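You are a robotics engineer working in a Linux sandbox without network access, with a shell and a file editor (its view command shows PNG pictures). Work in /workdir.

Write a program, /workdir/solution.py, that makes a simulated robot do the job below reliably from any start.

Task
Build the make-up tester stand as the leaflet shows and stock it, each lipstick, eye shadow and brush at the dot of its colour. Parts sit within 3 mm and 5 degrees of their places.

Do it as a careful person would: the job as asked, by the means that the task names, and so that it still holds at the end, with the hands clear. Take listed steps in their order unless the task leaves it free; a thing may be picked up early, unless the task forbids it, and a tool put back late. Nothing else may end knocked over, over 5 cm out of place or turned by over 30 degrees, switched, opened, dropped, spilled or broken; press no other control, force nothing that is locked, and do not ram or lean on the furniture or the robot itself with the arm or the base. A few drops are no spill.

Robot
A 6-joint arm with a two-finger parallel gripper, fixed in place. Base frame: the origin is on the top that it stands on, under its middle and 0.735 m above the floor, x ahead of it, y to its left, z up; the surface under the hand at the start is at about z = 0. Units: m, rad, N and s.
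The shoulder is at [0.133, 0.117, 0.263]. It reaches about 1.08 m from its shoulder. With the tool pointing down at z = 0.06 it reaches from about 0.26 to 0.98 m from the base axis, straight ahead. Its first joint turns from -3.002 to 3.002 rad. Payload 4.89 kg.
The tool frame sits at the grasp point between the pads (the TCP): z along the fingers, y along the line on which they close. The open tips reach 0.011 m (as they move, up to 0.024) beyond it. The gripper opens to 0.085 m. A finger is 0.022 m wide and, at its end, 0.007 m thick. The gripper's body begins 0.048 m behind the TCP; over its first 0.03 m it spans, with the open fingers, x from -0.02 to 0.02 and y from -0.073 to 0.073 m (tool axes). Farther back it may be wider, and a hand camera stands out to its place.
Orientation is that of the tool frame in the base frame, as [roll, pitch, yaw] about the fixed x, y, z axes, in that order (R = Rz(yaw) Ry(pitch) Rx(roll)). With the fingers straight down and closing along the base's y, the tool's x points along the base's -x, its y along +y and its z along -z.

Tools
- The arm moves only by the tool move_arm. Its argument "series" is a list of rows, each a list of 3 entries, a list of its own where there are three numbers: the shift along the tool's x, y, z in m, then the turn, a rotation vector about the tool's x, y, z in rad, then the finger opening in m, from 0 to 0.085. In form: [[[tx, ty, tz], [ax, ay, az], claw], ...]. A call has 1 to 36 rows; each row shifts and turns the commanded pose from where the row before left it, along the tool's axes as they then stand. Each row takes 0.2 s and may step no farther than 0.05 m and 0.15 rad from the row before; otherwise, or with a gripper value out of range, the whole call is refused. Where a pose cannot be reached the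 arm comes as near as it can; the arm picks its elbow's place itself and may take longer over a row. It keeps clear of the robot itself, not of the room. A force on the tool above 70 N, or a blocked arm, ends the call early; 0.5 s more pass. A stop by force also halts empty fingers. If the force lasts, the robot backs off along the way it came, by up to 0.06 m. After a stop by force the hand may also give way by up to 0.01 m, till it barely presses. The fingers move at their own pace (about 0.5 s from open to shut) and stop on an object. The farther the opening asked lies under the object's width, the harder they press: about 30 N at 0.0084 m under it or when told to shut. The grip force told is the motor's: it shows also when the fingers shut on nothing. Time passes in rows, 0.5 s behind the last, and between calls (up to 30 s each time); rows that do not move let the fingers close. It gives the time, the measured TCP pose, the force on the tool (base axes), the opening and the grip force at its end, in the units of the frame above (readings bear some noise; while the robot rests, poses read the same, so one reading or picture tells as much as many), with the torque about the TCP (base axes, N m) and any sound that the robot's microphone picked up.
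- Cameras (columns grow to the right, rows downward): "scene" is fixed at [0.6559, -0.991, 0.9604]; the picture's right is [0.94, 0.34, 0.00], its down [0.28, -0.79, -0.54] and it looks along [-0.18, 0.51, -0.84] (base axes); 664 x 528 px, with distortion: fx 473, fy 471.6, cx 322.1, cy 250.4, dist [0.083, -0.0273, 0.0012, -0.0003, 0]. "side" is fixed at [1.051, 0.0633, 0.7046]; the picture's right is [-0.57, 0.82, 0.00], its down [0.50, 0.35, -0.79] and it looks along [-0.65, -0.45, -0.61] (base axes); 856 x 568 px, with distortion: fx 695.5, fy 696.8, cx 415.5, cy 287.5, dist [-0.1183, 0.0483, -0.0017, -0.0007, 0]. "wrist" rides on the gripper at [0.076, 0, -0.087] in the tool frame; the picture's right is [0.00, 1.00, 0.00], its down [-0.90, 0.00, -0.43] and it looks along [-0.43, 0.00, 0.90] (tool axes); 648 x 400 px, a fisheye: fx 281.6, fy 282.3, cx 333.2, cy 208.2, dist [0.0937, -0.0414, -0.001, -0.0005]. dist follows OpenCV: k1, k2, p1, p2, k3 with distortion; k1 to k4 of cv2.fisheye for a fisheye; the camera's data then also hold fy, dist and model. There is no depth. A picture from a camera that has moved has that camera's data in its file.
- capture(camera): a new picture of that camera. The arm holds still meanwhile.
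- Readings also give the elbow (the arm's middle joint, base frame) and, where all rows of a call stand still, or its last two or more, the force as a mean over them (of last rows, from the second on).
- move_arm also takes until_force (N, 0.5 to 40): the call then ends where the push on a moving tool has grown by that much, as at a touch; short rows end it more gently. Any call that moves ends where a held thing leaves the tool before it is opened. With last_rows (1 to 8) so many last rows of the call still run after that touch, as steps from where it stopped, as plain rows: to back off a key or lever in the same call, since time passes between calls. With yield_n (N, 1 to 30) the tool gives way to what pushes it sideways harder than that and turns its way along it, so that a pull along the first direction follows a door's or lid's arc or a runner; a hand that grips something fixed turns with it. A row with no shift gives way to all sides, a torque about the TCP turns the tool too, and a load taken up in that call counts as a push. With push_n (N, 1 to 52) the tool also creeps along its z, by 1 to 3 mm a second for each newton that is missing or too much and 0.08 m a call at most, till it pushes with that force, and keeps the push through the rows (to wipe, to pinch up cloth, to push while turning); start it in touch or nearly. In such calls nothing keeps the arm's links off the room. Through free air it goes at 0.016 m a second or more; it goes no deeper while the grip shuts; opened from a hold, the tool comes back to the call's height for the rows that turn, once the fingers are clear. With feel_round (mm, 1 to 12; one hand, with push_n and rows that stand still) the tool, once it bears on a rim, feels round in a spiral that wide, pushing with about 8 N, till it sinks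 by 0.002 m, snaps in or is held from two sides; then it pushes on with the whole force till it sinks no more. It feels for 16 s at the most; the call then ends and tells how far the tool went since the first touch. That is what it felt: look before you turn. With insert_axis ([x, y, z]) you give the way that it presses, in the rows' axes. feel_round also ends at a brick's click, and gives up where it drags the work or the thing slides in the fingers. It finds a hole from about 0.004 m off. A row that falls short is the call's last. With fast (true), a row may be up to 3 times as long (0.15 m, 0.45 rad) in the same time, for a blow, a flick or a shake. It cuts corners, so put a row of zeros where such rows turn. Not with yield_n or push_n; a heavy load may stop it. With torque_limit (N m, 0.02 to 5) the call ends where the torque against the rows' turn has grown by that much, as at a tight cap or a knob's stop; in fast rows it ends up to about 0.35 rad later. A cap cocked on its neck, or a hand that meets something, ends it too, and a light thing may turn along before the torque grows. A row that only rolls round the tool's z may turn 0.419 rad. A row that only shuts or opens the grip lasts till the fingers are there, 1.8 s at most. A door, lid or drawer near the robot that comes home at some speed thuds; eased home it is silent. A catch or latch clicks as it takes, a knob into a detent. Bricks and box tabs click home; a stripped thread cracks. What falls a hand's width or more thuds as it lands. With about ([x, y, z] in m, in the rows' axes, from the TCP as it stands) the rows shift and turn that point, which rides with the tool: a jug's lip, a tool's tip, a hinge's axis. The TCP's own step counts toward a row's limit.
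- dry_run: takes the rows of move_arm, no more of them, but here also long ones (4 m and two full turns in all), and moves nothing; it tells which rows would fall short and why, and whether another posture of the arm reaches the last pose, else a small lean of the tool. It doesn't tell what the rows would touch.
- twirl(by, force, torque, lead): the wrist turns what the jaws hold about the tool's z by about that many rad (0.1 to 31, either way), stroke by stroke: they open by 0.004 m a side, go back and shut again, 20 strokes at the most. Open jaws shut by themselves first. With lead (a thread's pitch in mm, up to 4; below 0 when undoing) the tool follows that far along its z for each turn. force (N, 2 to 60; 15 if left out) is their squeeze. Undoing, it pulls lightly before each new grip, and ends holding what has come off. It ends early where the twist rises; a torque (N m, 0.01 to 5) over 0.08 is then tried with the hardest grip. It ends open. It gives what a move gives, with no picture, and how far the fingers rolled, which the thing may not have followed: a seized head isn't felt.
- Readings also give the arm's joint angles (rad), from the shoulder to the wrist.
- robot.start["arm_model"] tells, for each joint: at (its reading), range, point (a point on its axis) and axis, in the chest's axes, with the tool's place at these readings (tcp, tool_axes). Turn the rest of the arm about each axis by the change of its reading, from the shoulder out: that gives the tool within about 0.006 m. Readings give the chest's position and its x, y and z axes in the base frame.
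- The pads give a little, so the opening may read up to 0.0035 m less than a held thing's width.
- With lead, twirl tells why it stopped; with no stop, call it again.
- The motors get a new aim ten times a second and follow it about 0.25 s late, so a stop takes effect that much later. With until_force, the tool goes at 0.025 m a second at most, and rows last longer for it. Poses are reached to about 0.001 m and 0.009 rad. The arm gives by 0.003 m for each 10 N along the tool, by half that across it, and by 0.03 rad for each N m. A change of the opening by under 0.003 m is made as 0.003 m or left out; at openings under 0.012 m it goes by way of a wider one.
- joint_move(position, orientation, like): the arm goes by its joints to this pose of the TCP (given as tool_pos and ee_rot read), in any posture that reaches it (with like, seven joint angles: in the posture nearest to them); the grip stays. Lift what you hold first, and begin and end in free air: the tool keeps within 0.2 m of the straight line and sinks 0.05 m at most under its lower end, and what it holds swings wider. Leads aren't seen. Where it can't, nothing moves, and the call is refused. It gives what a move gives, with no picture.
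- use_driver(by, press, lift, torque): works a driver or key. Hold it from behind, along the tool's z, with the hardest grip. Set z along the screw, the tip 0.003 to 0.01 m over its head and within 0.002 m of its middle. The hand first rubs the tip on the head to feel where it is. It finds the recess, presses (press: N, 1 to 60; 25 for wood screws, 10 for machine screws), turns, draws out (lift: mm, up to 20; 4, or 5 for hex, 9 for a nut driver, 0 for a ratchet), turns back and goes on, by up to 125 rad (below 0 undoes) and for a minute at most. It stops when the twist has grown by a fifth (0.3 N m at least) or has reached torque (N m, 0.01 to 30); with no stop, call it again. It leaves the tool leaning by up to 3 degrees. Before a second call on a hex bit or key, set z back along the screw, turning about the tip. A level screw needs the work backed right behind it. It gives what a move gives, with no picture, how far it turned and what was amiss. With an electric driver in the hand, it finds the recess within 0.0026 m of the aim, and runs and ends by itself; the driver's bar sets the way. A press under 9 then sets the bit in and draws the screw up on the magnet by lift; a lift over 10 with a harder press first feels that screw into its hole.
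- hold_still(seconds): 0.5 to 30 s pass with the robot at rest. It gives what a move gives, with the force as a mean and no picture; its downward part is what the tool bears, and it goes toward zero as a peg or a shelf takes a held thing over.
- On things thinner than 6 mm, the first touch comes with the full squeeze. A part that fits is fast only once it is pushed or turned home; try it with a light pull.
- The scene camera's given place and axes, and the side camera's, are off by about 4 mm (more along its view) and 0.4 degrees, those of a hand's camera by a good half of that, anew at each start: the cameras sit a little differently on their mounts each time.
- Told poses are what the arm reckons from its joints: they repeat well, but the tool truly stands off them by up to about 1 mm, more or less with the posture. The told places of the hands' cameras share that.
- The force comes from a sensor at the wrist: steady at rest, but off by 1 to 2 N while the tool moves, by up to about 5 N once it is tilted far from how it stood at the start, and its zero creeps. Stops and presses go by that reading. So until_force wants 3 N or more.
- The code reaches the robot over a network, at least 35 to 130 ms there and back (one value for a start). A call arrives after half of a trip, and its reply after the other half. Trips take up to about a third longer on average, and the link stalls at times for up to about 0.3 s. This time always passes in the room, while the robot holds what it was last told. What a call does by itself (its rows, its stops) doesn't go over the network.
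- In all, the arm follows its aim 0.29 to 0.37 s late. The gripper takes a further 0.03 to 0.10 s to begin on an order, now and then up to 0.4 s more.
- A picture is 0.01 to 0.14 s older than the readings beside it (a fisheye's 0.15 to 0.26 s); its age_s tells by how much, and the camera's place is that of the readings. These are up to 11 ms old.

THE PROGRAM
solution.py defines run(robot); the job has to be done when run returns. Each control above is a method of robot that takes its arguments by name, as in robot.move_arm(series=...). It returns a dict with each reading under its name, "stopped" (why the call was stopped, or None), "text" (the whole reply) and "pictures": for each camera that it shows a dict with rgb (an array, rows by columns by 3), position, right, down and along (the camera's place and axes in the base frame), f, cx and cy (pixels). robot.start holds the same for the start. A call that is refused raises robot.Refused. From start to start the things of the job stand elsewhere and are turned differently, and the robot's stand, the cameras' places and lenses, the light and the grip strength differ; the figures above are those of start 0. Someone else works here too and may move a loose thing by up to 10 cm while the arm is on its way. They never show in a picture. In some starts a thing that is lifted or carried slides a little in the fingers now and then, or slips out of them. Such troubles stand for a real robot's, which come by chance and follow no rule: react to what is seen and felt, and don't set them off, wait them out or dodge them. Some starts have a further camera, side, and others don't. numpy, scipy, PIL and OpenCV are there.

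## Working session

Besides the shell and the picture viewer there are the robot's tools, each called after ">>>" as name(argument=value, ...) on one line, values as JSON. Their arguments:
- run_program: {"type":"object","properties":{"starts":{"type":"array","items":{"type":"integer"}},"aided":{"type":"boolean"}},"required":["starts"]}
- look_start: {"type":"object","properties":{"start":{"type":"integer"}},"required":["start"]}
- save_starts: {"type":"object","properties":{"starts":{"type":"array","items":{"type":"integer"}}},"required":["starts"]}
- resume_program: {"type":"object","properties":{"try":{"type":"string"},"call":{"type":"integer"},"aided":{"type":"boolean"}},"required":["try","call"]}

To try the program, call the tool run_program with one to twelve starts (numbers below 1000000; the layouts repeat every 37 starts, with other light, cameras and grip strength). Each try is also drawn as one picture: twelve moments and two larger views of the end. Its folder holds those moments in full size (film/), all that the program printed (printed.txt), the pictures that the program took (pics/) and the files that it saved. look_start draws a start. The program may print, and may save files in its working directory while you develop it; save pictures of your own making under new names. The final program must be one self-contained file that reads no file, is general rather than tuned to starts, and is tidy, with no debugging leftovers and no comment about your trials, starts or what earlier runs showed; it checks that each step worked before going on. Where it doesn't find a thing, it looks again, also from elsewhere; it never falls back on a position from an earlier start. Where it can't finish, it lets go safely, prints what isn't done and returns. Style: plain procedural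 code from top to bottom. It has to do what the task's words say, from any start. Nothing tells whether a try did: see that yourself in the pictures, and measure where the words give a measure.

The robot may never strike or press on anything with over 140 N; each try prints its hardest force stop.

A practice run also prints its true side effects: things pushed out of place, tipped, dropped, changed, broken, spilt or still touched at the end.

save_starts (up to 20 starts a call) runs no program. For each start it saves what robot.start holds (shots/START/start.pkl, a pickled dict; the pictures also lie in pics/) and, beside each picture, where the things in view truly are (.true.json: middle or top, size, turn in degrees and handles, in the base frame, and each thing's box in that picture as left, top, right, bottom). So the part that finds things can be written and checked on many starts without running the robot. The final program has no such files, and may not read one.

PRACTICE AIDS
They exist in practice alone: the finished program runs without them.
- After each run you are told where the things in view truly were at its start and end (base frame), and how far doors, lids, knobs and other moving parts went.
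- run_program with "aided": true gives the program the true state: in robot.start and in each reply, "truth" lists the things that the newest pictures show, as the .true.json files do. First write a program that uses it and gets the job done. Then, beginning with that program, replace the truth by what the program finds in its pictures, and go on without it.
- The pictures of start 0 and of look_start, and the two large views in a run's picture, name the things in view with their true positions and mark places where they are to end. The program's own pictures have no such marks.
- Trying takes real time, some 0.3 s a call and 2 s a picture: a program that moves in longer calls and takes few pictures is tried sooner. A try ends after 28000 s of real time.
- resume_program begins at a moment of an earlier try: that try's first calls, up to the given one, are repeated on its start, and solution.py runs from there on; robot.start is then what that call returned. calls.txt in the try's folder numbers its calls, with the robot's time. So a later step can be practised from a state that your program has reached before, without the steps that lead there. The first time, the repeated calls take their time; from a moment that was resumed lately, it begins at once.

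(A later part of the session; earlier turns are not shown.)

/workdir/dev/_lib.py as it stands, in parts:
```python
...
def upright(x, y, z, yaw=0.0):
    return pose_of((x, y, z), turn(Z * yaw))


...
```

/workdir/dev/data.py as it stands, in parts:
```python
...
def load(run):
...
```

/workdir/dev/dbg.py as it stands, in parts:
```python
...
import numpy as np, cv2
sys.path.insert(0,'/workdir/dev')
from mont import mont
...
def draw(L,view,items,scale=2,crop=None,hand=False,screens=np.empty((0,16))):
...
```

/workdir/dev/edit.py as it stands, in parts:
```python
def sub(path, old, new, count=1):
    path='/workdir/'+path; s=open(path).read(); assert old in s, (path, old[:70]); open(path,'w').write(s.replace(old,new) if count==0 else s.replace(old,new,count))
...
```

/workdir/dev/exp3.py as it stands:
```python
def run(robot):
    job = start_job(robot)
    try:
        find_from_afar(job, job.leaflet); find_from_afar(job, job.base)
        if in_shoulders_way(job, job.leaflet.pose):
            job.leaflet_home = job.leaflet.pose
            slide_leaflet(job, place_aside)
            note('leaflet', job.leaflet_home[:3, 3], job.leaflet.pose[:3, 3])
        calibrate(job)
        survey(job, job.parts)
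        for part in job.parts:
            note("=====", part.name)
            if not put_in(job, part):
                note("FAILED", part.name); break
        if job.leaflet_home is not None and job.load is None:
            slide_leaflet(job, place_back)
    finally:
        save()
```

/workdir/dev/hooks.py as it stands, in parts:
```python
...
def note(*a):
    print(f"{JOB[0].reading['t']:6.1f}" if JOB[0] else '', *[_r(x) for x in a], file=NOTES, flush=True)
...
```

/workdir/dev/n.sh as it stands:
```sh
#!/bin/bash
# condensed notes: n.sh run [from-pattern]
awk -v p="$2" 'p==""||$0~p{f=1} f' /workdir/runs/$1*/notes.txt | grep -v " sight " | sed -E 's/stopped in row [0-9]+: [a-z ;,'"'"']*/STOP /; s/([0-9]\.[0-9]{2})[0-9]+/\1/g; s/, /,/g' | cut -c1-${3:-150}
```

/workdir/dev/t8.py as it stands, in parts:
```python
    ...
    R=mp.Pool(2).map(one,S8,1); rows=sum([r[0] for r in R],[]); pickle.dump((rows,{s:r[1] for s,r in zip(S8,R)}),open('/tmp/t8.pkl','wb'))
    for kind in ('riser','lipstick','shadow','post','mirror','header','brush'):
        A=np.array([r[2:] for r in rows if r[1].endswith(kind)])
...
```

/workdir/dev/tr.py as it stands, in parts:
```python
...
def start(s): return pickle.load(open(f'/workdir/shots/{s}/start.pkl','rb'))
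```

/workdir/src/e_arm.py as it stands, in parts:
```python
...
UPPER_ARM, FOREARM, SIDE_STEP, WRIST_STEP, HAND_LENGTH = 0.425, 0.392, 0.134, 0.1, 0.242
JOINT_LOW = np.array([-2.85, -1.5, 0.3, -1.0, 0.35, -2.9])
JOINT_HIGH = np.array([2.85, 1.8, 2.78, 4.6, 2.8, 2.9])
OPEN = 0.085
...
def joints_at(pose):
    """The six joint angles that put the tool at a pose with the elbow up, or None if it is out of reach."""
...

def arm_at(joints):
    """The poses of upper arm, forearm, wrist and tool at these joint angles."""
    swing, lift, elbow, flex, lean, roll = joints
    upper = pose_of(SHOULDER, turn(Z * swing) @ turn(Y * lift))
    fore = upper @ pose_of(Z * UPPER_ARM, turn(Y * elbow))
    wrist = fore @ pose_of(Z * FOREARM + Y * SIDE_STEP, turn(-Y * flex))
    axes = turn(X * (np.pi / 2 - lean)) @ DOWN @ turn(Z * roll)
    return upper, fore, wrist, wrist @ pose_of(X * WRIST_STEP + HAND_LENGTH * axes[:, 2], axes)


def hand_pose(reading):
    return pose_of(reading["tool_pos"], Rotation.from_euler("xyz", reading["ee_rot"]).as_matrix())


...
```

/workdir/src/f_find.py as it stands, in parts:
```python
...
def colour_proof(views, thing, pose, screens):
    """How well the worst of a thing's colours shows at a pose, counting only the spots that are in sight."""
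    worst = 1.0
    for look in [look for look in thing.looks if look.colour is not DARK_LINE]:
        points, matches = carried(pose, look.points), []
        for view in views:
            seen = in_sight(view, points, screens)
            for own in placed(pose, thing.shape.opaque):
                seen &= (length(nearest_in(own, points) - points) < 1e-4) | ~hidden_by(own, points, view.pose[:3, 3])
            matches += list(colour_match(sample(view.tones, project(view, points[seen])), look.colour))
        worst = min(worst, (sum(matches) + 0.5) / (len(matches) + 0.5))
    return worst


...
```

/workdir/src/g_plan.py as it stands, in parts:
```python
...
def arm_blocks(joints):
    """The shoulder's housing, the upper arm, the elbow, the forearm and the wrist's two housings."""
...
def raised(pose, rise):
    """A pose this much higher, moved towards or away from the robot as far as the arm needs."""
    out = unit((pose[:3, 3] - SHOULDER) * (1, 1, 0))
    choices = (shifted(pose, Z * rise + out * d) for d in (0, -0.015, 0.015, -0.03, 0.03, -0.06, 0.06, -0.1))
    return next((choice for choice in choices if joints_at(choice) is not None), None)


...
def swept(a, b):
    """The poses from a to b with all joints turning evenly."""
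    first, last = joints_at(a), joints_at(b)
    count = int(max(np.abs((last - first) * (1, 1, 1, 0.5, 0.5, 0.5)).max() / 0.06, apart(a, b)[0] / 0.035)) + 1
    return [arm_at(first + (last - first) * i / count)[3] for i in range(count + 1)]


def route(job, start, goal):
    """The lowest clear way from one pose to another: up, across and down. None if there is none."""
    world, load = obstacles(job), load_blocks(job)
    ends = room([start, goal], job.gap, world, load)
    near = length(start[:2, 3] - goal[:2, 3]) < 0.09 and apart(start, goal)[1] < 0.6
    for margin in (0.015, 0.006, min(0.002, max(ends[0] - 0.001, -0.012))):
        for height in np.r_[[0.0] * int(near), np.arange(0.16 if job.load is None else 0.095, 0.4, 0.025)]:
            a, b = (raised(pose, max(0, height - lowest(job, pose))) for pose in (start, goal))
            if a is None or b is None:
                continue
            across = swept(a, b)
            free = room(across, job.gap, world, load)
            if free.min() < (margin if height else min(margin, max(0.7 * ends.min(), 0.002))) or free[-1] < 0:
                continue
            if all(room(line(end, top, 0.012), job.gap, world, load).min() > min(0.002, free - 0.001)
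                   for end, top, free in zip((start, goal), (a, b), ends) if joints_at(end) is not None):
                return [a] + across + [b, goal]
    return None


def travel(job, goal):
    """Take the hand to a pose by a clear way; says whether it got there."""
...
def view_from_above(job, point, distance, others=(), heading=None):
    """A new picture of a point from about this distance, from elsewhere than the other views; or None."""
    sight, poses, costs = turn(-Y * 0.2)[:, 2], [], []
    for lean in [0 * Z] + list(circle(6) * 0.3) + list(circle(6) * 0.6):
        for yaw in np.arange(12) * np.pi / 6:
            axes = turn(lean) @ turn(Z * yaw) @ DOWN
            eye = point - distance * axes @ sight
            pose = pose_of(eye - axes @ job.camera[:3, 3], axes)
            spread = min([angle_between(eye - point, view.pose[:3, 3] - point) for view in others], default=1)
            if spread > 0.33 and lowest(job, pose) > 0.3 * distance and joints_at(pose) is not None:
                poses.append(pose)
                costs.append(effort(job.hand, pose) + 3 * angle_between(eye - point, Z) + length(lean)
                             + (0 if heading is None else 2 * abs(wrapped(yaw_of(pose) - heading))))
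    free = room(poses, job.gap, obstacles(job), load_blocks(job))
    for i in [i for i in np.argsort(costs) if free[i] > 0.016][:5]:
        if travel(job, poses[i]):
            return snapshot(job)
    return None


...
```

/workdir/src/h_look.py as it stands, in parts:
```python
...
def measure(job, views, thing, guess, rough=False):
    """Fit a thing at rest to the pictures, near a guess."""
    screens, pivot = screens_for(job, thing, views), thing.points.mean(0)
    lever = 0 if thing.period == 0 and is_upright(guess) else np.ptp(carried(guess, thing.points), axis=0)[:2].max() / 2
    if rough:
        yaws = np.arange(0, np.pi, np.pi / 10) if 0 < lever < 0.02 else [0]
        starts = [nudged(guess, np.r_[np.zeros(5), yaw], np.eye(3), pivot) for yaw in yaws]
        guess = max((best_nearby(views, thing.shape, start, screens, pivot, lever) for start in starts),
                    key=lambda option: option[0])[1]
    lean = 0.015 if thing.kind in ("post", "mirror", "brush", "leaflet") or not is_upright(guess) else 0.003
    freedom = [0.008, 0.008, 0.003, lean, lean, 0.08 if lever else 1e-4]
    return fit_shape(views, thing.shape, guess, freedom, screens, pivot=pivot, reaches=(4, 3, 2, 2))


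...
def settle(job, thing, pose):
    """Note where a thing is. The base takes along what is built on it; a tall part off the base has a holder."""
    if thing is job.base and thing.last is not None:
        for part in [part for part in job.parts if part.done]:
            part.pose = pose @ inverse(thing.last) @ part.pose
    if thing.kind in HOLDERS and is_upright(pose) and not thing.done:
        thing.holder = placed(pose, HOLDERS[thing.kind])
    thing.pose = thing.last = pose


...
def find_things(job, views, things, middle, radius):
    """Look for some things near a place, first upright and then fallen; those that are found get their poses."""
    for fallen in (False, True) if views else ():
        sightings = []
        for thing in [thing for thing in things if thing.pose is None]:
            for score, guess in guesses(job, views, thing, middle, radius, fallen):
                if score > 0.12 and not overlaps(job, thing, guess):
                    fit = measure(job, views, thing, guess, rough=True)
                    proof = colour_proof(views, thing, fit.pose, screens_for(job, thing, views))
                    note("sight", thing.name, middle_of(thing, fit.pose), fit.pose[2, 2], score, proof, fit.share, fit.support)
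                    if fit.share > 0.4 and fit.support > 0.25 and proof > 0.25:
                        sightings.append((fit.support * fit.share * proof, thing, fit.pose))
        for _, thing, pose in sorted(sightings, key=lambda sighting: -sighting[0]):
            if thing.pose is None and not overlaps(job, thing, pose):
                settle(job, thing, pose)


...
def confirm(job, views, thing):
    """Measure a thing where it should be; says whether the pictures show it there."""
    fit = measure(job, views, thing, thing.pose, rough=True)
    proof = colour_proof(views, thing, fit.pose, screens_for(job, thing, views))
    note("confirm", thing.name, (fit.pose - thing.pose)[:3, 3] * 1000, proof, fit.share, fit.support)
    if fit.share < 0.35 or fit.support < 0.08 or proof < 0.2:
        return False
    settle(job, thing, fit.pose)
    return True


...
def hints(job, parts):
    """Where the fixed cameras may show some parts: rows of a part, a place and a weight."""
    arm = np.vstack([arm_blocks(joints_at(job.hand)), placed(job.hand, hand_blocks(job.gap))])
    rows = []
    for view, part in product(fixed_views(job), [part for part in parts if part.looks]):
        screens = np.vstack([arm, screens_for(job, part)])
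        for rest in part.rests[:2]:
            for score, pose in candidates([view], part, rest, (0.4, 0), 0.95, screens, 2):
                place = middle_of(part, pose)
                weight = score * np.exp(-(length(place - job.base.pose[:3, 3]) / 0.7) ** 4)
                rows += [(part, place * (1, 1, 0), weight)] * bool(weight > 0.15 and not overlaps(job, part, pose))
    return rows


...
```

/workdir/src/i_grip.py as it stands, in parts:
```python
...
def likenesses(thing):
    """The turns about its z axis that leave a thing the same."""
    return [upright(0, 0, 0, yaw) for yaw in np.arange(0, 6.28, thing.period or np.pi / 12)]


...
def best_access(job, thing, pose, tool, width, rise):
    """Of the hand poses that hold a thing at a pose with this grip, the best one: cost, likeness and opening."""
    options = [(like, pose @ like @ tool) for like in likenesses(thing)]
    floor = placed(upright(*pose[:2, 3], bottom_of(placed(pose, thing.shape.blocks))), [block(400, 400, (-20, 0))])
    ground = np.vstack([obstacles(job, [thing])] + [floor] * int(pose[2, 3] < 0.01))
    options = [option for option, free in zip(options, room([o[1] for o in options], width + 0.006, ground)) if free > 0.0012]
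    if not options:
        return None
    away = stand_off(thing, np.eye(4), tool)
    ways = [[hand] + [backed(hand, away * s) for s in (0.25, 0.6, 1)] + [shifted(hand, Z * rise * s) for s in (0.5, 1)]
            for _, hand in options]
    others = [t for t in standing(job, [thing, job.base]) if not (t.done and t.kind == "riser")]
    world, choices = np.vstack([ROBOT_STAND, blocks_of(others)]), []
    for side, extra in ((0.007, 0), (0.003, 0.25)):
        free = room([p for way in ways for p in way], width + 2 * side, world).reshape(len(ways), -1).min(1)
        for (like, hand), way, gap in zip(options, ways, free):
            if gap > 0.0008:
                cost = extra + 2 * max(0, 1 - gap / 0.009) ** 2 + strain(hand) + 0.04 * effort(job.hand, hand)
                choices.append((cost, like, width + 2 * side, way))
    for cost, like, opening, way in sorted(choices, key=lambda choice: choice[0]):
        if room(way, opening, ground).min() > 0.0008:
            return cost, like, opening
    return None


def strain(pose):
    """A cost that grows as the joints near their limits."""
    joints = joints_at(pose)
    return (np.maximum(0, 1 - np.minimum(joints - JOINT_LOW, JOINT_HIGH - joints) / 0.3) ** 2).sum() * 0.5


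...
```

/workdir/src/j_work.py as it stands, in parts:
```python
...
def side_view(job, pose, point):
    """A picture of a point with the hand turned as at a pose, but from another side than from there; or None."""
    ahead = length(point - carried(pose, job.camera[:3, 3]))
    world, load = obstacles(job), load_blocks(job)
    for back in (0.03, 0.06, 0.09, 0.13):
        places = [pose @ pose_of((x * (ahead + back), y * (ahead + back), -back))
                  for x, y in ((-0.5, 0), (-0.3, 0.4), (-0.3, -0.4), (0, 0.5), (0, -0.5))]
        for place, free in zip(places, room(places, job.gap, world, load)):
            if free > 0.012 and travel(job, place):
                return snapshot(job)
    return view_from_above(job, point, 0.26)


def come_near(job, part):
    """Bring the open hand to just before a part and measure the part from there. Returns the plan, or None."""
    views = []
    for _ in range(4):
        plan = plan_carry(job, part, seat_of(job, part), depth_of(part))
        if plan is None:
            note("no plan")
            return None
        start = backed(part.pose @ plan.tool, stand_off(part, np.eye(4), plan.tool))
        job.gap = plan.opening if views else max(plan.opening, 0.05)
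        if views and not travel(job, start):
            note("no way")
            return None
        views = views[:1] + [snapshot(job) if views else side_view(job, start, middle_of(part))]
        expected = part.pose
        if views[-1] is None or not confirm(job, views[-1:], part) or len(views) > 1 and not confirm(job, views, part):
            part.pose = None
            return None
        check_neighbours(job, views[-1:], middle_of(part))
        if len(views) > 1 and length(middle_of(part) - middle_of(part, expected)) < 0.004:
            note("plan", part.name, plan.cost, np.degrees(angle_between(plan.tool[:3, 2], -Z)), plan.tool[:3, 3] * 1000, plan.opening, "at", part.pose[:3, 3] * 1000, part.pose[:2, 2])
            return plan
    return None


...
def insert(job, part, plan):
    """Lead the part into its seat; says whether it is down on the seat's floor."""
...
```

```bash
cd /workdir; cat > /tmp/e.py <<'E'
import sys; sys.path.insert(0,'/workdir/dev')
from edit import *
sub('src/e_arm.py','''JOINT_LOW = np.array([-2.85, -1.5, 0.3, -1.0, 0.35, -2.9])
JOINT_HIGH = np.array([2.85, 1.8, 2.78, 4.6, 2.8, 2.9])''','''JOINT_LOW = np.array([-2.95, -1.63, 0.15, -1.13, 0.25, -3.03])
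JOINT_HIGH = np.array([2.95, 1.93, 2.85, 4.74, 2.9, 3.03])
JOINT_SPARE = np.array([0.1, 0.1, 0.07, 0.1, 0.1, 0.17])''')
sub('src/e_arm.py','''def arm_at(''','''def within_easy_reach(pose):
    joints = joints_at(pose)
    return joints is not None and (np.minimum(joints - JOINT_LOW - 0.08, JOINT_HIGH - joints) > JOINT_SPARE).all()


def arm_at(''')
sub('src/g_plan.py','0.3 * distance and joints_at(pose) is not None:','0.3 * distance and within_easy_reach(pose):')
sub('src/g_plan.py','if joints_at(choice) is not None), None)','if within_easy_reach(choice)), None) if rise else pose')
sub('src/g_plan.py','''    first, last = joints_at(a), joints_at(b)
    count =''','''    first, last = joints_at(a), joints_at(b)
    count =''')
sub('src/g_plan.py','''            if a is None or b is None:
''','''            if a is None or b is None or joints_at(a) is None or joints_at(b) is None:
''')
sub('src/i_grip.py','''    options = [(like, pose @ like @ tool) for like in likenesses(thing)]
''','''    options = [(like, pose @ like @ tool) for like in likenesses(thing) if within_easy_reach(pose @ like @ tool)]
''')
sub('src/i_grip.py','JOINT_HIGH - joints) / 0.3)','JOINT_HIGH - joints) / 0.4)')
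sub('src/j_work.py','if free > 0.012 and travel(job, place):','if free > 0.012 and within_easy_reach(place) and travel(job, place):')
sub('src/h_look.py','arm_blocks(joints_at(job.hand))','arm_blocks(np.delete(job.reading["joint angles"], 2))')
sub('src/h_look.py','yaws = np.arange(0, np.pi, np.pi / 10) if','yaws = np.arange(-5, 5) * np.pi / 10 if')
sub('src/h_look.py','if fit.share > 0.4 and fit.support > 0.25 and proof > 0.25:','if fit.share > (0.48 if fallen else 0.4) and fit.support > 0.25 and proof > 0.25:')
sub('src/h_look.py','if fit.share < 0.35 or fit.support < 0.08 or proof < 0.2:','if fit.share + 0.25 * proof < 0.45 or fit.support < 0.08 or proof < 0.05:')
sub('src/f_find.py','    worst = 1.0\n','    worst = 1.0 if thing.looks else 0.3\n')
sub('src/h_look.py','''    if thing is job.base and thing.last is not None:''','''    if thing.period == np.pi and thing.last is not None and pose[:3, 0] @ thing.last[:3, 0] < -0.7:
        pose = pose @ upright(0, 0, 0, np.pi) if pose[:3, 2] @ thing.last[:3, 2] > 0.7 else pose
    if thing is job.base and thing.last is not None:''')
sub('src/j_work.py','''            note("no plan")
''','''            note("no plan")
            part.pose = None
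''')
sub('dev/t8.py',"    for kind in ('riser'","    print([np.round(r[2:],2).tolist() for r in rows if abs(r[3])<.5 and r[6]>.38])\n    for kind in ('riser'")
E
python3 /tmp/e.py; python3 dev/t8.py | sed -n 12,12p; dev/build.sh dev/exp3.py; python3 - <<'E'
import sys; sys.path.insert(0,'/workdir/dev')
from data import *
s=start(0); print(s['joint angles'], joints_at(hand_pose(s)).round(3))
E
```

```text
[[2.33, -0.0, 0.5, 0.35, 0.67, 0.65], [2.25, -0.0, 0.38, 0.35, 0.64, 0.62], [829.31, -0.0, 0.28, 0.1, 0.41, 0.13], [606.01, 0.0, 0.15, 0.16, 0.39, 0.16], [640.62, 0.0, 0.4, 0.76, 0.4, 0.15], [663.13, -0.0, 0.4, 0.46, 0.4, 0.2]]
[-0.562, -0.126, 0.0, 2.136, 2.009, 1.571, -0.562] [-0.561 -0.126  2.135  2.009  1.57  -0.561]
```

>>> run_program(starts=[7,0])

```text
start 7: the program ran to its end; ended at 1051 s after 506 calls; force stops 0; side effects: none; picture: runs/011_start7/film.png
truly, at the start (base frame, m): tester stand base middle [0.403, -0.436, 0.012], turned 90.0 degrees; lipstick riser middle [0.45, -0.744, 0.018], turned 90.0 degrees; beige lipstick middle [0.34, -0.14, 0.04], turned 90.0 degrees; pink lipstick middle [0.285, -0.14, 0.04], turned 90.0 degrees; orange lipstick middle [0.34, -0.07, 0.04], turned 90.0 degrees; red lipstick middle [0.282, -0.224, 0.04], turned 94.0 degrees; purple lipstick middle [0.363, -0.264, 0.04], turned 137.0 degrees; brown lipstick middle [0.299, -0.009, 0.04], turned -124.0 degrees; blue eye shadow middle [0.463, -0.1, 0.013], turned 90.0 degrees; teal eye shadow middle [0.405, -0.22, 0.013], turned 90.0 degrees; green eye shadow middle [0.426, -0.041, 0.013], turned -103.0 degrees; yellow eye shadow middle [0.463, -0.18, 0.013], turned 90.0 degrees; grey eye shadow middle [0.405, -0.14, 0.013], turned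 90.0 degrees; bronzer brush middle [0.327, -0.69, 0.071], turned 90.0 degrees; blush brush middle [0.326, -0.64, 0.067], turned 90.0 degrees; eye brush middle [0.327, -0.74, 0.062], turned 90.0 degrees
truly, at the end (base frame, m): tester stand base middle [0.403, -0.436, 0.012], turned 90.0 degrees; lipstick riser middle [0.395, -0.458, 0.031], turned 90.0 degrees; beige lipstick middle [0.395, -0.475, 0.066], turned 0.0 degrees; pink lipstick middle [0.395, -0.508, 0.066], turned 31.0 degrees; orange lipstick middle [0.395, -0.541, 0.066], turned -45.0 degrees; red lipstick middle [0.395, -0.441, 0.066], turned -161.0 degrees; purple lipstick middle [0.394, -0.408, 0.066], turned 48.0 degrees; brown lipstick middle [0.394, -0.376, 0.066], turned -33.0 degrees; blue eye shadow middle [0.459, -0.538, 0.026], turned -30.0 degrees; teal eye shadow middle [0.459, -0.486, 0.026], turned 135.0 degrees; green eye shadow middle [0.459, -0.436, 0.026], turned -43.0 degrees; yellow eye shadow middle [0.459, -0.385, 0.026], turned 136.0 degrees; grey eye shadow middle [0.459, -0.334, 0.026], turned 0.0 degrees; bronzer brush middle [0.326, -0.69, 0.071], turned 91.0 degrees; blush brush middle [0.326, -0.64, 0.067], turned 91.0 degrees; eye brush middle [0.327, -0.74, 0.062], turned 91.0 degrees

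start 0: the program ran to its end; ended at 906 s after 465 calls; force stops 0; side effects: none; picture: runs/011_start0/film.png
truly, at the start (base frame, m): tester stand base middle [0.409, -0.456, 0.012], turned 91.0 degrees; lipstick riser middle [0.499, -0.805, 0.018], turned -94.0 degrees; beige lipstick middle [0.312, -0.178, 0.04], turned -92.0 degrees; pink lipstick middle [0.228, -0.14, 0.036], turned -15.0 degrees; orange lipstick middle [0.34, -0.07, 0.04], turned 90.0 degrees; red lipstick middle [0.285, -0.21, 0.04], turned 90.0 degrees; purple lipstick middle [0.332, -0.241, 0.04], turned 142.0 degrees; brown lipstick middle [0.229, -0.057, 0.036], turned 133.0 degrees; blue eye shadow middle [0.486, -0.104, 0.013], turned -42.0 degrees; teal eye shadow middle [0.429, -0.26, 0.013], turned -175.0 degrees; green eye shadow middle [0.412, -0.065, 0.013], turned 143.0 degrees; yellow eye shadow middle [0.463, -0.18, 0.013], turned 90.0 degrees; grey eye shadow middle [0.405, -0.14, 0.013], turned 90.0 degrees; bronzer brush middle [0.356, -0.747, 0.071], turned 88.0 degrees; blush brush middle [0.358, -0.697, 0.067], turned 88.0 degrees; eye brush middle [0.354, -0.797, 0.062], turned 88.0 degrees
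truly, at the end (base frame, m): tester stand base middle [0.409, -0.456, 0.012], turned 91.0 degrees; lipstick riser middle [0.401, -0.478, 0.031], turned -89.0 degrees; beige lipstick middle [0.403, -0.561, 0.066], turned 179.0 degrees; pink lipstick middle [0.402, -0.528, 0.066], turned 106.0 degrees; orange lipstick middle [0.401, -0.495, 0.066], turned 1.0 degrees; red lipstick middle [0.401, -0.462, 0.066], turned 16.0 degrees; purple lipstick middle [0.4, -0.429, 0.066], turned 53.0 degrees; brown lipstick middle [0.399, -0.396, 0.066], turned -137.0 degrees; blue eye shadow middle [0.467, -0.557, 0.026], turned -131.0 degrees; teal eye shadow middle [0.466, -0.506, 0.026], turned -25.0 degrees; green eye shadow middle [0.464, -0.455, 0.026], turned -156.0 degrees; yellow eye shadow middle [0.463, -0.404, 0.026], turned 136.0 degrees; grey eye shadow middle [0.462, -0.352, 0.026], turned 1.0 degrees; bronzer brush middle [0.344, -0.347, 0.072], turned 167.0 degrees; blush brush middle [0.381, -0.346, 0.068], turned 163.0 degrees; eye brush middle [0.416, -0.346, 0.063], turned -61.0 degrees
```

```bash
cd /workdir; dev/n.sh 011_start0 "= mirror" 130; echo; dev/n.sh 011_start7 "= mirror" 110 | grep -v "confirm\|host base" | head -60; grep -E "sight (beige|orange)" runs/011_start7/notes.txt
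```

```text
 618.4 ===== mirror
 625.8 confirm mirror [4.19,-1.06,-0.75] 0.3 0.83 0.54
 629.2 confirm mirror [-2.30,0.13,1.58] 0.3 0.56 0.56
 629.2 confirm mirror [2.08,0.47,0.68] 0.3 0.66 0.50
 629.2 plan mirror 0.06 0.0 [0.0,0.0,101.36] 0.01 at [297.39,-795.44,3.10] [-0.03,-0.01]
 636.5 grip None [0.26,-0.55,0.50] 0.00 26.7 [-0.1,-0.5,-0.2]
 638.7 lifted 0.00 -1.1
 649.3 hold [-0.18,-0.10,-0.00] [0.00,-0.00,0.00] 0.76 0.38
 649.3 hold [1.74,-0.09,-3.35] [0.00,-1.14,-0.02] 0.90 0.43
 649.3 host base [-0.22,0.25,-0.00] [-0.0,-0.0,-0.00] 0.97 0.22
 649.3 host left post [0.17,0.23,-0.00] [-0.52,0.00,0.07] 0.62 0.53
 649.3 host right post [-0.04,-0.00,-0.0] [0.00,-0.17,-0.05] 0.41 0.03
 652.2 over [-0.32,-0.15,121.28]
 658.3 touch 4 True [-1.22,0.55,-3.91] [-0.2,-0.6,0.6] [0.07,-0.04,0.02]
 665.4 host base [0.07,-0.01,0.00] [0.0,-0.0,0.14] 0.90 0.16
 665.4 host left post [0.10,0.08,0.00] [0.00,-0.16,-0.21] 0.77 0.49
 665.4 host right post [0.02,-0.00,-0.00] [0.03,0.32,-0.28] 0.72 0.25
 665.4 confirm mirror [0.87,-7.26,-0.37] 0.3 0.57 0.36
 665.4 seated? mirror [0.30,-7.38,-4.29] 0.56 0.45
 673.5 host base [0.07,0.29,-0.00] [-0.00,0.0,-0.19] 0.90 0.23
 673.5 host left post [0.17,-0.05,0.00] [0.18,0.11,-0.40] 0.88 0.69
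 673.5 host right post [0.07,-0.18,0.00] [0.04,-0.16,-0.12] 0.86 0.37
 673.5 confirm mirror [0.14,7.11,3.96] 0.3 0.67 0.35
 673.5 seated? mirror [0.41,-0.35,-0.32] 0.11 0.35
 673.5 ===== header
 680.7 confirm header [-0.72,1.73,1.45] 0.81 0.71 0.32
 684.4 confirm header [2.13,4.58,-0.38] 0.85 0.9 0.63
 684.4 confirm header [-0.63,-4.46,-1.83] 0.85 0.78 0.44
 684.4 plan header 1.06 0.0 [-58.0,0.0,35.23] 0.03 at [409.20,-779.13,2.35] [-0.00,0.00]
 691.6 grip None [0.50,0.05,-0.10] 0.02 27.8 [-0.3,-0.2,-0.6]
 693.5 lifted 0.02 -1.2
 706.1 hold [-0.02,0.03,0.06] [-0.00,0.04,-0.11] 0.90 0.43
 706.1 hold [-0.25,-0.01,1.03] [-0.00,0.41,-0.06] 0.96 0.46
 706.1 host base [0.29,0.02,0.00] [-0.0,-0.0,-0.11] 1.0 0.03
 706.1 host left post [0.10,0.32,0.00] [0.35,0.12,-0.15] 0.72 0.63
 706.1 host right post [0.0,0.0,0.0] [0.0,0.0,0.0] 0.0 0.0
 709.1 over [-0.07,-0.03,16.91]
 710.8 touch 4 True [-0.76,-0.12,-0.44] [-0.1,-0.1,0.2] [0.08,-0.02,0.03]
 717.7 host base [-0.31,-0.18,-0.00] [-0.0,0.0,0.25] 1.0 0.14
 717.7 host left post [0.0,0.0,0.0] [0.0,0.0,0.0] 0.0 0.0
 717.7 host right post [0.0,0.0,0.0] [0.0,0.0,0.0] 0.0 0.0
 717.7 confirm header [0.04,2.85,1.81] 0.97 0.83 0.45
 717.7 seated? header [0.53,2.25,1.36] 0.02 0.34
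 717.7 ===== eye brush
 724.0 confirm eye brush [1.83,0.78,-1.48] 0.83 0.86 0.66
 727.3 confirm eye brush [5.66,3.58,-0.86] 0.20 0.90 0.70
 727.3 confirm eye brush [-1.43,-0.70,0.92] 0.52 0.78 0.62
 729.8 confirm eye brush [0.67,0.72,-0.55] 0.23 0.94 0.73
 729.8 confirm eye brush [-0.51,-0.35,0.43] 0.53 0.83 0.64
 729.8 plan eye brush 0.61 30.0 [-6.71,-3.87,79.42] 0.02 at [360.76,-794.09,1.05] [-0.00,0.00]
 738.0 grip None [-0.26,0.25,0.06] 0.01 30.1 [-1.8,-0.1,-2.1]
 740.2 lifted 0.01 -0.1
 750.0 hold [-0.04,-0.37,-0.00] [-0.05,0.00,-0.00] 0.60 0.30
 750.0 hold [-4.85,1.08,2.74] [0.17,3.39,-0.00] 0.76 0.52
 750.0 host base [-0.16,-0.77,0.00] [-0.00,-0.0,-0.08] 0.95 0.58
 752.9 over [-0.25,-0.06,22.48]
 754.9 touch 4 True [0.89,0.71,0.19] [0.4,-1.0,1.8] [0.06,0.01,-0.03]
 761.9 host base [0.08,0.31,0.00] [0.0,-0.0,0.01] 0.97 0.54
 761.9 confirm eye brush [0.58,-0.79,-0.18] 0.51 0.54 0.43
 761.9 seated? eye brush [-0.22,-1.56,0.00] 0.0 0.43
 761.9 ===== blush brush
 767.4 confirm blush brush [1.97,1.86,1.71] 0.62 0.76 0.60
 770.6 confirm blush brush [-5.45,-3.32,-1.88] 0.29 0.91 0.70
 770.6 confirm blush brush [1.98,0.99,-0.54] 0.40 0.86 0.67
 773.1 confirm blush brush [-3.28,-1.56,0.07] 0.28 0.87 0.68
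 773.1 confirm blush brush [3.12,1.74,-0.09] 0.38 0.86 0.67
 773.1 plan blush brush 1.21 45.0 [9.49,5.47,76.95] 0.02 at [357.44,-698.49,4.25] [-0.00,-0.00]
 780.7 grip None [-0.16,-0.03,-0.03] 0.01 29.6 [0.9,-1.0,2.2]
 782.9 lifted 0.01 -0.3
 790.1 hold [0.02,0.35,0.00] [0.04,-0.00,0.00] 0.50 0.25
 790.1 hold [-1.48,0.33,1.05] [0.08,1.03,0.00] 0.58 0.29
 790.1 host base [0.25,-0.33,-0.00] [0.0,0.0,-0.16] 0.97 0.31
 793.1 over [0.05,-0.97,22.93]
 794.4 touch 4 True [-0.50,-0.30,16.13] [-1.0,0.5,-1.9] [-0.14,-0.13,0.11]
 796.0 hold [-0.09,0.17,-0.00] [-0.02,0.00,0.00] 0.48 0.24
 796.0 hold [-1.98,0.18,0.94] [-0.00,1.41,-0.00] 0.53 0.27
 796.0 host base [0.07,-0.00,-0.00] [-0.0,0.0,-0.02] 0.98 0.30
 797.5 over [0.08,0.18,23.13]
 799.5 touch 4 True [0.28,-0.30,0.86] [-0.7,0.6,-1.0] [-0.14,-0.15,0.14]
 806.2 host base [-0.18,0.01,0.00] [0.00,0.0,-0.02] 0.92 0.17
 806.2 confirm blush brush [-0.28,-1.02,0.00] 0.74 0.48 0.39
 806.2 seated? blush brush [-0.19,-0.72,0.86] 0.0 0.22
 806.2 ===== bronzer brush
 813.8 confirm bronzer brush [0.26,-1.32,-0.46] 0.55 0.59 0.46
 817.3 confirm bronzer brush [-9.89,-5.59,-1.10] 0.34 0.72 0.53
 817.3 confirm bronzer brush [8.95,4.99,0.35] 0.39 0.57 0.43
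 817.3 plan bronzer brush 1.46 45.0 [9.49,5.47,65.95] 0.02 at [353.95,-749.26,3.99] [0.01,0.00]
 824.9 grip None [-0.26,0.03,0.15] 0.01 29.4 [0.8,-1.4,2.2]
 827.1 lifted 0.01 -0.7
 836.7 hold [-0.01,0.12,-0.00] [0.08,0.00,-0.00] 0.52 0.23
 836.7 hold [2.56,0.02,2.07] [0.06,-2.11,-0.00] 0.51 0.22
 836.7 host base [0.00,0.00,-0.00] [0.0,0.0,-0.00] 0.98 0.27
 839.6 over [-0.68,-1.04,23.41]
 840.9 touch 4 True [-0.39,-0.47,14.79] [-1.3,-0.1,-2.5] [-0.19,-0.18,0.14]
 842.3 SHORT (np.float64(0.00),np.float64(3.86e-17)) [-1.11,0.85,0.0,2.62,4.26,1.70,0.13] t: 842.3 tool_pos: [0.34,-0.33,0.07] ee_
 842.3 touch 12 False [0.26,0.17,0.19] [-1.2,0.1,-0.9] [-0.11,-0.16,0.17]
 849.2 host base [-0.02,0.14,0.00] [0.00,0.00,0.11] 0.93 0.20
 849.2 confirm bronzer brush [3.57,-13.42,-1.29] 0.42 0.64 0.51
 849.2 seated? bronzer brush [3.22,-13.32,-1.10] 0.0 0.43
 860.9 host base [0.19,0.22,0.00] [-0.00,0.0,0.05] 0.89 0.31
 860.9 confirm bronzer brush [-6.01,9.35,0.42] 0.15 0.32 0.24
 868.0 host base [-0.10,0.16,0.00] [-0.0,0.0,0.01] 0.88 0.40
 868.0 confirm bronzer brush [-4.68,8.39,0.02] 0.15 0.42 0.33
 868.0 seated? bronzer brush [-1.11,-4.85,-1.07] 0.0 0.30
 875.4 confirm bronzer brush [2.15,2.21,0.14] 0.42 0.59 0.47
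 880.1 confirm bronzer brush [2.40,0.48,1.22] 0.47 0.67 0.50
 880.1 confirm bronzer brush [-4.89,2.37,0.94] 0.46 0.62 0.48
 880.1 plan bronzer brush 1.62 30.0 [5.12,8.87,61.75] 0.02 at [343.71,-348.14,5.73] [0.00,-0.00]
 888.2 grip None [-0.70,0.29,-0.67] 0.01 29.7 [0.5,2.2,-2.0]
 890.4 lifted 0.01 -1.1
 892.6 hold [0.16,0.42,0.00] [0.03,-0.00,0.00] 0.36 0.12
 892.6 hold [0.55,0.45,0.90] [0.01,-0.44,0.00] 0.53 0.18
 892.6 host base [0.63,-0.19,0.00] [0.0,0.0,0.27] 0.93 0.14
 895.5 over [0.29,0.14,23.09]
 897.4 touch 4 True [0.22,-0.23,1.97] [-1.0,0.9,-1.6] [-0.17,-0.27,0.06]
 898.6 touch 12 True [0.16,0.14,1.97] [-1.3,0.8,-0.5] [-0.08,-0.21,0.08]
 906.2 host base [-0.21,-0.15,-0.00] [-0.0,-0.0,-0.04] 0.91 0.18
 906.2 confirm bronzer brush [0.91,-0.40,-0.80] 0.48 0.60 0.46
 906.2 seated? bronzer brush [0.27,-0.08,1.15] 0.0 0.52

 750.0 ===== mirror
 760.7 plan mirror 0.08 0.0 [0.0,0.0,101.36] 0.01 at [269.24,-739.62,2.42] [-0.02,0.01]
 767.7 grip None [-0.59,0.40,0.36] 0.00 34.0 [1.3,-0.1,2.1]
 769.8 lifted 0.00 -1.3
 779.3 hold [1.48,0.04,-0.00] [-0.00,-0.00,-0.00] 0.59 0.31
 779.3 hold [14.75,0.03,-1.55] [0.00,-7.08,-0.11] 0.82 0.41
 779.3 host left post [0.17,0.04,-0.00] [0.08,-0.01,-0.05] 0.47 0.41
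 779.3 host right post [-0.00,-0.04,0.0] [0.17,-0.03,-0.00] 0.35 0.03
 782.0 over [-0.65,0.50,120.79]
 783.7 touch 4 True [-0.15,0.49,103.09] [1.6,0.1,1.2] [-0.04,0.2,0.02]
 785.3 touch 12 True [0.02,-0.18,91.68] [1.4,0.2,1.0] [-0.06,0.16,0.02]
 787.2 hold [-0.00,0.20,-0.00] [0.0,0.00,0.02] 0.29 0.15
 787.2 hold [-1.51,0.14,4.19] [0.00,0.83,0.03] 0.33 0.17
 787.2 host left post [0.0,0.0,0.0] [0.0,0.0,0.0] 0.0 0.0
 787.2 host right post [0.01,-0.04,-0.00] [0.54,0.17,-0.01] 0.83 0.25
 788.7 over [0.07,-1.09,121.29]
 790.9 touch 4 True [-0.23,-0.59,91.19] [1.4,0.0,0.8] [-0.04,0.16,0.02]
 792.7 touch 12 True [0.35,-0.23,74.68] [1.7,0.1,1.1] [-0.07,0.22,0.02]
 795.1 hold [0.99,0.00,-0.00] [0.00,-0.00,-0.04] 0.43 0.22
 795.1 hold [4.24,-0.01,-1.15] [0.00,-2.07,-0.08] 0.52 0.26
 795.1 host left post [0.0,0.0,0.0] [0.0,0.0,0.0] 0.0 0.0
 795.1 host right post [0.00,0.00,0.00] [-0.01,0.02,0.09] 0.77 0.39
 796.6 over [0.17,-0.57,121.18]
 799.4 touch 4 True [0.78,0.22,75.98] [1.9,0.0,1.0] [-0.03,0.25,0.03]
 801.9 touch 12 True [-4.27,-0.40,47.79] [1.4,-1.1,1.1] [0.05,0.15,0.03]
 805.0 hold [-0.01,0.39,0.00] [0.0,0.00,-0.01] 0.09 0.05
 805.0 hold [-0.40,-0.50,1.03] [-0.0,0.20,0.00] 0.25 0.11
 805.0 host left post [0.0,0.0,0.0] [0.0,0.0,0.0] 0.0 0.0
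 805.0 host right post [-0.01,-0.01,-0.00] [0.18,-0.17,-0.14] 0.42 0.25
 806.4 over [-0.07,0.53,120.72]
 810.3 touch 4 True [-0.38,0.03,50.92] [1.4,-1.8,0.8] [0.01,0.17,0.02]
 812.3 touch 12 True [-4.23,-0.65,29.83] [1.5,-4.3,1.3] [-0.03,0.2,0.02]
 815.8 hold [-0.00,-0.06,-0.00] [0.00,0.00,0.02] 0.29 0.15
 815.8 hold [-0.91,-0.09,0.41] [0.00,0.51,0.03] 0.31 0.18
 815.8 host left post [0.0,0.0,0.0] [0.0,0.0,0.0] 0.0 0.0
 815.8 host right post [0.00,0.00,0.00] [-0.04,0.03,0.00] 0.33 0.19
 817.2 over [0.67,0.53,121.02]
 821.4 touch 4 True [-1.64,-0.03,41.73] [1.3,-1.9,1.2] [-0.06,0.15,0.03]
 823.1 touch 12 True [-2.85,-0.25,30.11] [1.3,-4.1,1.7] [-0.08,0.15,0.01]
 826.5 hold [0.00,0.03,-0.00] [0.00,-0.00,0.00] 0.34 0.17
 826.5 hold [-0.31,0.07,-2.78] [0.00,0.17,0.04] 0.36 0.18
 826.5 host left post [0.0,0.0,0.0] [0.0,0.0,0.0] 0.0 0.0
 826.5 host right post [-0.01,0.00,-0.00] [-0.09,-0.19,0.11] 0.80 0.46
 828.0 over [-0.49,-0.41,120.73]
 832.1 touch 4 True [-0.79,0.19,42.34] [1.4,-2.2,0.9] [-0.11,0.18,0.02]
 833.8 touch 12 True [-3.04,0.31,30.11] [1.3,-5.0,1.4] [0.0,0.14,0.02]
 837.3 hold [0.00,-0.11,-0.00] [0.00,-0.00,-0.00] 0.23 0.14
 837.3 hold [0.30,-0.10,-0.76] [0.0,-0.16,-0.01] 0.24 0.14
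 837.3 host left post [0.0,0.0,0.0] [0.0,0.0,0.0] 0.0 0.0
 837.3 host right post [0.00,-0.00,0.00] [0.00,0.01,0.05] 0.42 0.24
 844.3 touch 4 True [-0.22,-0.31,21.83] [1.4,-0.4,2.8] [-0.05,0.19,0.02]
 855.8 visit [0.27,-0.74,0.0]
 867.4 visit [0.40,-0.68,-0.0]
 880.6 visit [0.40,-0.18,-0.0]
 897.0 visit [0.18,-0.30,-0.0]
 911.2 visit [0.18,-0.55,-0.0]
 925.3 visit [0.61,-0.55,-0.0]
 942.9 visit [0.61,-0.30,-0.0]
 954.8 visit [0.68,-0.82,-0.0]
 970.9 visit [0.85,-0.28,-0.0]
  43.6 sight beige lipstick [0.3693, -0.6626, 0.0367] 1.0 0.2994 0.2043 0.2767 0.2767
  43.6 sight beige lipstick [0.3812, -0.7268, 0.0396] 1.0 0.2922 0.4455 0.1653 0.1653
  43.6 sight beige lipstick [0.3694, -0.7036, 0.0417] 1.0 0.2852 0.1394 0.2584 0.2584
  43.6 sight beige lipstick [0.3701, -0.8114, 0.0412] 1.0 0.2483 0.0709 0.2356 0.2356
  43.6 sight orange lipstick [0.3694, -0.6618, 0.0374] 1.0 0.2991 0.2577 0.268 0.268
  43.6 sight orange lipstick [0.3696, -0.8056, 0.0399] 1.0 0.2979 0.0848 0.27 0.27
  43.6 sight orange lipstick [0.3702, -0.8115, 0.041] 1.0 0.2901 0.0859 0.2381 0.2381
  43.6 sight orange lipstick [0.3716, -0.7094, 0.039] 1.0 0.264 0.122 0.263 0.263
  43.6 sight beige lipstick [0.3974, -0.7909, 0.0106] 0.001 0.424 0.461 0.1944 0.1676
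  43.6 sight beige lipstick [0.3973, -0.7648, 0.0132] 0.0004 0.4188 0.4313 0.1604 0.1378
  43.6 sight orange lipstick [0.3855, -0.6923, 0.0076] 0.0005 0.3184 0.3493 0.3299 0.2417
  43.6 sight orange lipstick [0.3852, -0.7263, 0.0078] 0.0025 0.2988 0.2752 0.3435 0.2995
  43.6 sight orange lipstick [0.3858, -0.6698, 0.0069] 0.0014 0.2935 0.2924 0.4045 0.2804
  43.6 sight orange lipstick [0.3851, -0.722, 0.0086] 0.0002 0.2845 0.2792 0.3594 0.2951
  64.4 sight beige lipstick [0.3395, -0.1396, 0.0398] 1.0 0.6088 0.7745 0.5798 0.5798
  64.4 sight beige lipstick [0.3396, -0.069, 0.0403] 1.0 0.5764 0.6607 0.6704 0.6704
  64.4 sight beige lipstick [0.2981, -0.007, 0.039] 1.0 0.4814 0.103 0.6388 0.443
  64.4 sight beige lipstick [0.2846, -0.1392, 0.0407] 1.0 0.3346 0.2298 0.7083 0.7083
  64.4 sight orange lipstick [0.3396, -0.069, 0.0403] 1.0 0.5397 0.6197 0.6704 0.6704
  64.4 sight orange lipstick [0.2816, -0.2231, 0.0397] 1.0 0.4494 0.2772 0.6917 0.6917
  64.4 sight orange lipstick [0.2816, -0.2231, 0.0397] 1.0 0.4218 0.2771 0.6983 0.6983
  64.4 sight orange lipstick [0.2981, -0.007, 0.0391] 1.0 0.3557 0.3138 0.6299 0.434
  64.4 sight orange lipstick [0.6037, -0.4, 0.0097] 0.001 0.2319 0.453 0.4261 0.2405
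  64.4 sight orange lipstick [0.6034, -0.3746, 0.0101] 0.0001 0.2078 0.4496 0.3531 0.2335
  64.4 sight orange lipstick [0.6038, -0.3578, 0.0095] -0.0 0.201 0.4447 0.3464 0.2322
  82.2 sight orange lipstick [0.3399, -0.1391, 0.0414] 1.0 0.2568 0.2763 0.6161 0.6148
```

View /workdir/runs/011_start0/film.png

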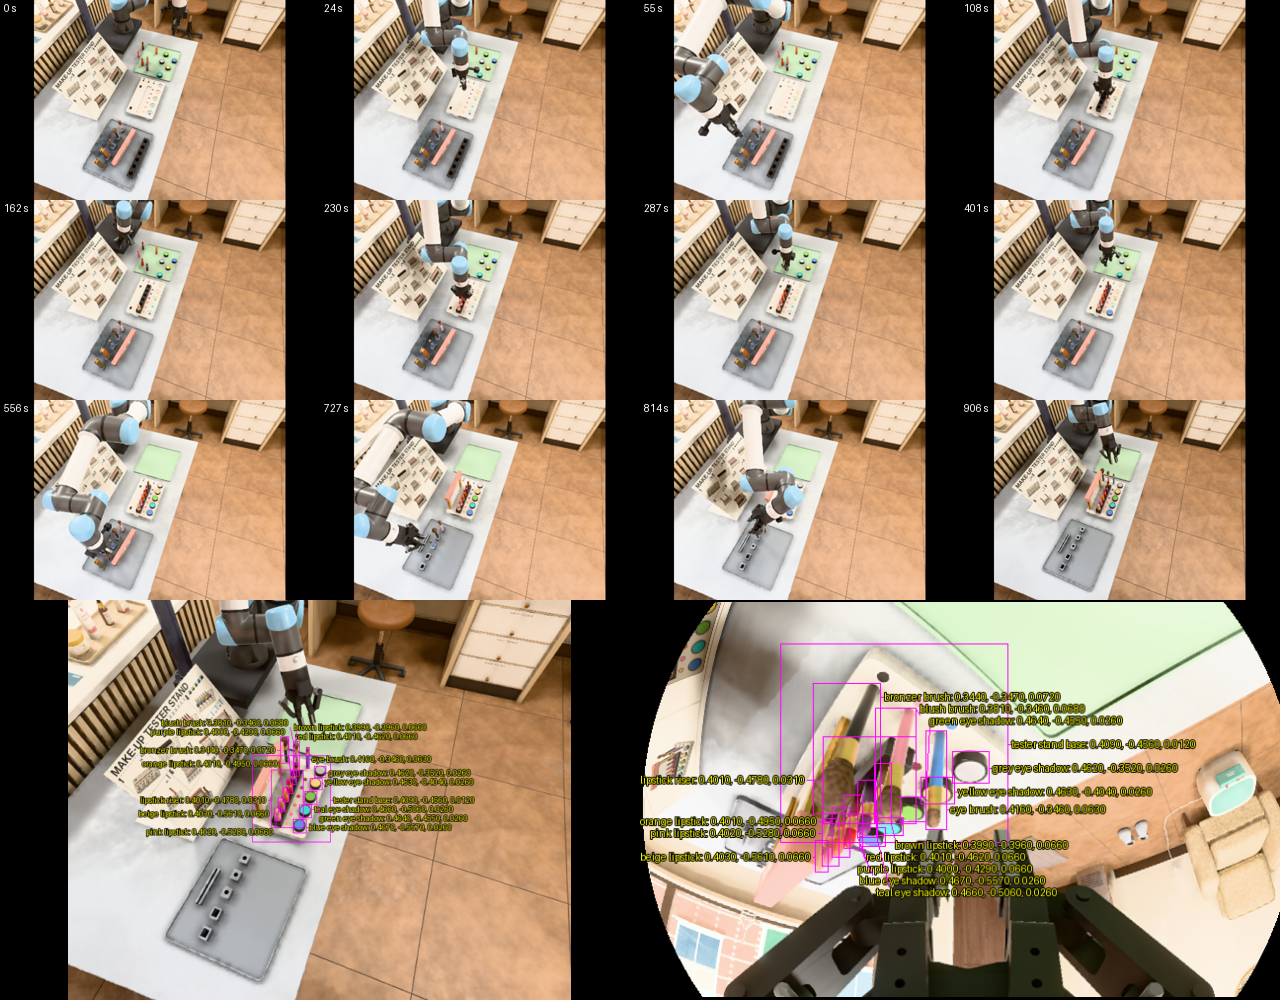

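```bash
cd /workdir; cat > dev/ls.py <<'E'
import pickle,sys
D=pickle.load(open(f'/workdir/runs/{sys.argv[1]}/log.pkl','rb'))
print('; '.join(f"{i} {e['t']:.0f} {e['tag'].split('<')[0][:6]}" for i,e in enumerate(D['log']) if float(sys.argv[2])<=e['t']<=float(sys.argv[3])))
E
python3 dev/ls.py 011_start7 750 800;python3 dev/ls.py 011_start0 618 910; cat > dev/show.py <<'E'
from data import *
# usage: show.py run name idx... : overlays of a thing at its logged (next) pose
run,name=sys.argv[1:3]; job,D,V=load(run); t=[x for x in job.things if x.name==name][0]
ims=[]; sc=float(os.environ.get('SC',1.4)); W=int(os.environ.get('W',560)); N=int(os.environ.get('N',3))
for a in sys.argv[3:]:
    i=int(a); e0=D['log'][i]; e=D['log'][min(i+1,len(D['log'])-1)]; pose=e0['hand']@(e if e['load']==name else e0)['hold'] if e0['load']==name else e['poses'][name]
    if pose is None: pose=e0['poses'][name]
    ims.append(draw(L,V[i],[(t.shape,pose)] if pose is not None else [(job.base.shape,e0['poses']['base'])],sc,(W,min(W,int(400*sc)))))
cv2.imwrite('/workdir/v/a.png',np.vstack([np.hstack(ims[i:i+N]+[ims[0]*0]*(N-len(ims[i:i+N]))) for i in range(0,len(ims),N)]))
E
```

```text
115 750 side_v; 116 757 side_v; 117 761 come_n; 118 774 aim; 119 776 aim; 120 779 aim; 121 787 insert; 122 795 insert
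87 618 side_v; 88 626 side_v; 89 629 come_n; 90 643 aim; 91 646 aim; 92 649 aim; 93 662 put_in; 94 665 side_v; 95 669 view_f; 96 674 view_f; 97 681 side_v; 98 684 come_n; 99 700 aim; 100 702 aim; 101 706 aim; 102 715 put_in; 103 718 side_v; 104 724 side_v; 105 727 come_n; 106 730 come_n; 107 750 aim; 108 759 put_in; 109 762 side_v; 110 767 side_v; 111 771 come_n; 112 773 come_n; 113 790 aim; 114 796 insert; 115 803 put_in; 116 806 side_v; 117 814 side_v; 118 817 come_n; 119 837 aim; 120 846 put_in; 121 849 side_v; 122 856 view_f; 123 861 view_f; 124 864 view_f; 125 868 view_f; 126 875 side_v; 127 880 come_n; 128 893 aim; 129 903 put_in; 130 906 side_v
```

```bash
cd /workdir; W=800 N=2 SC=1.3 python3 dev/show.py 011_start7 mirror 116 117 119 120 121 122
```

```text
(no output)
```

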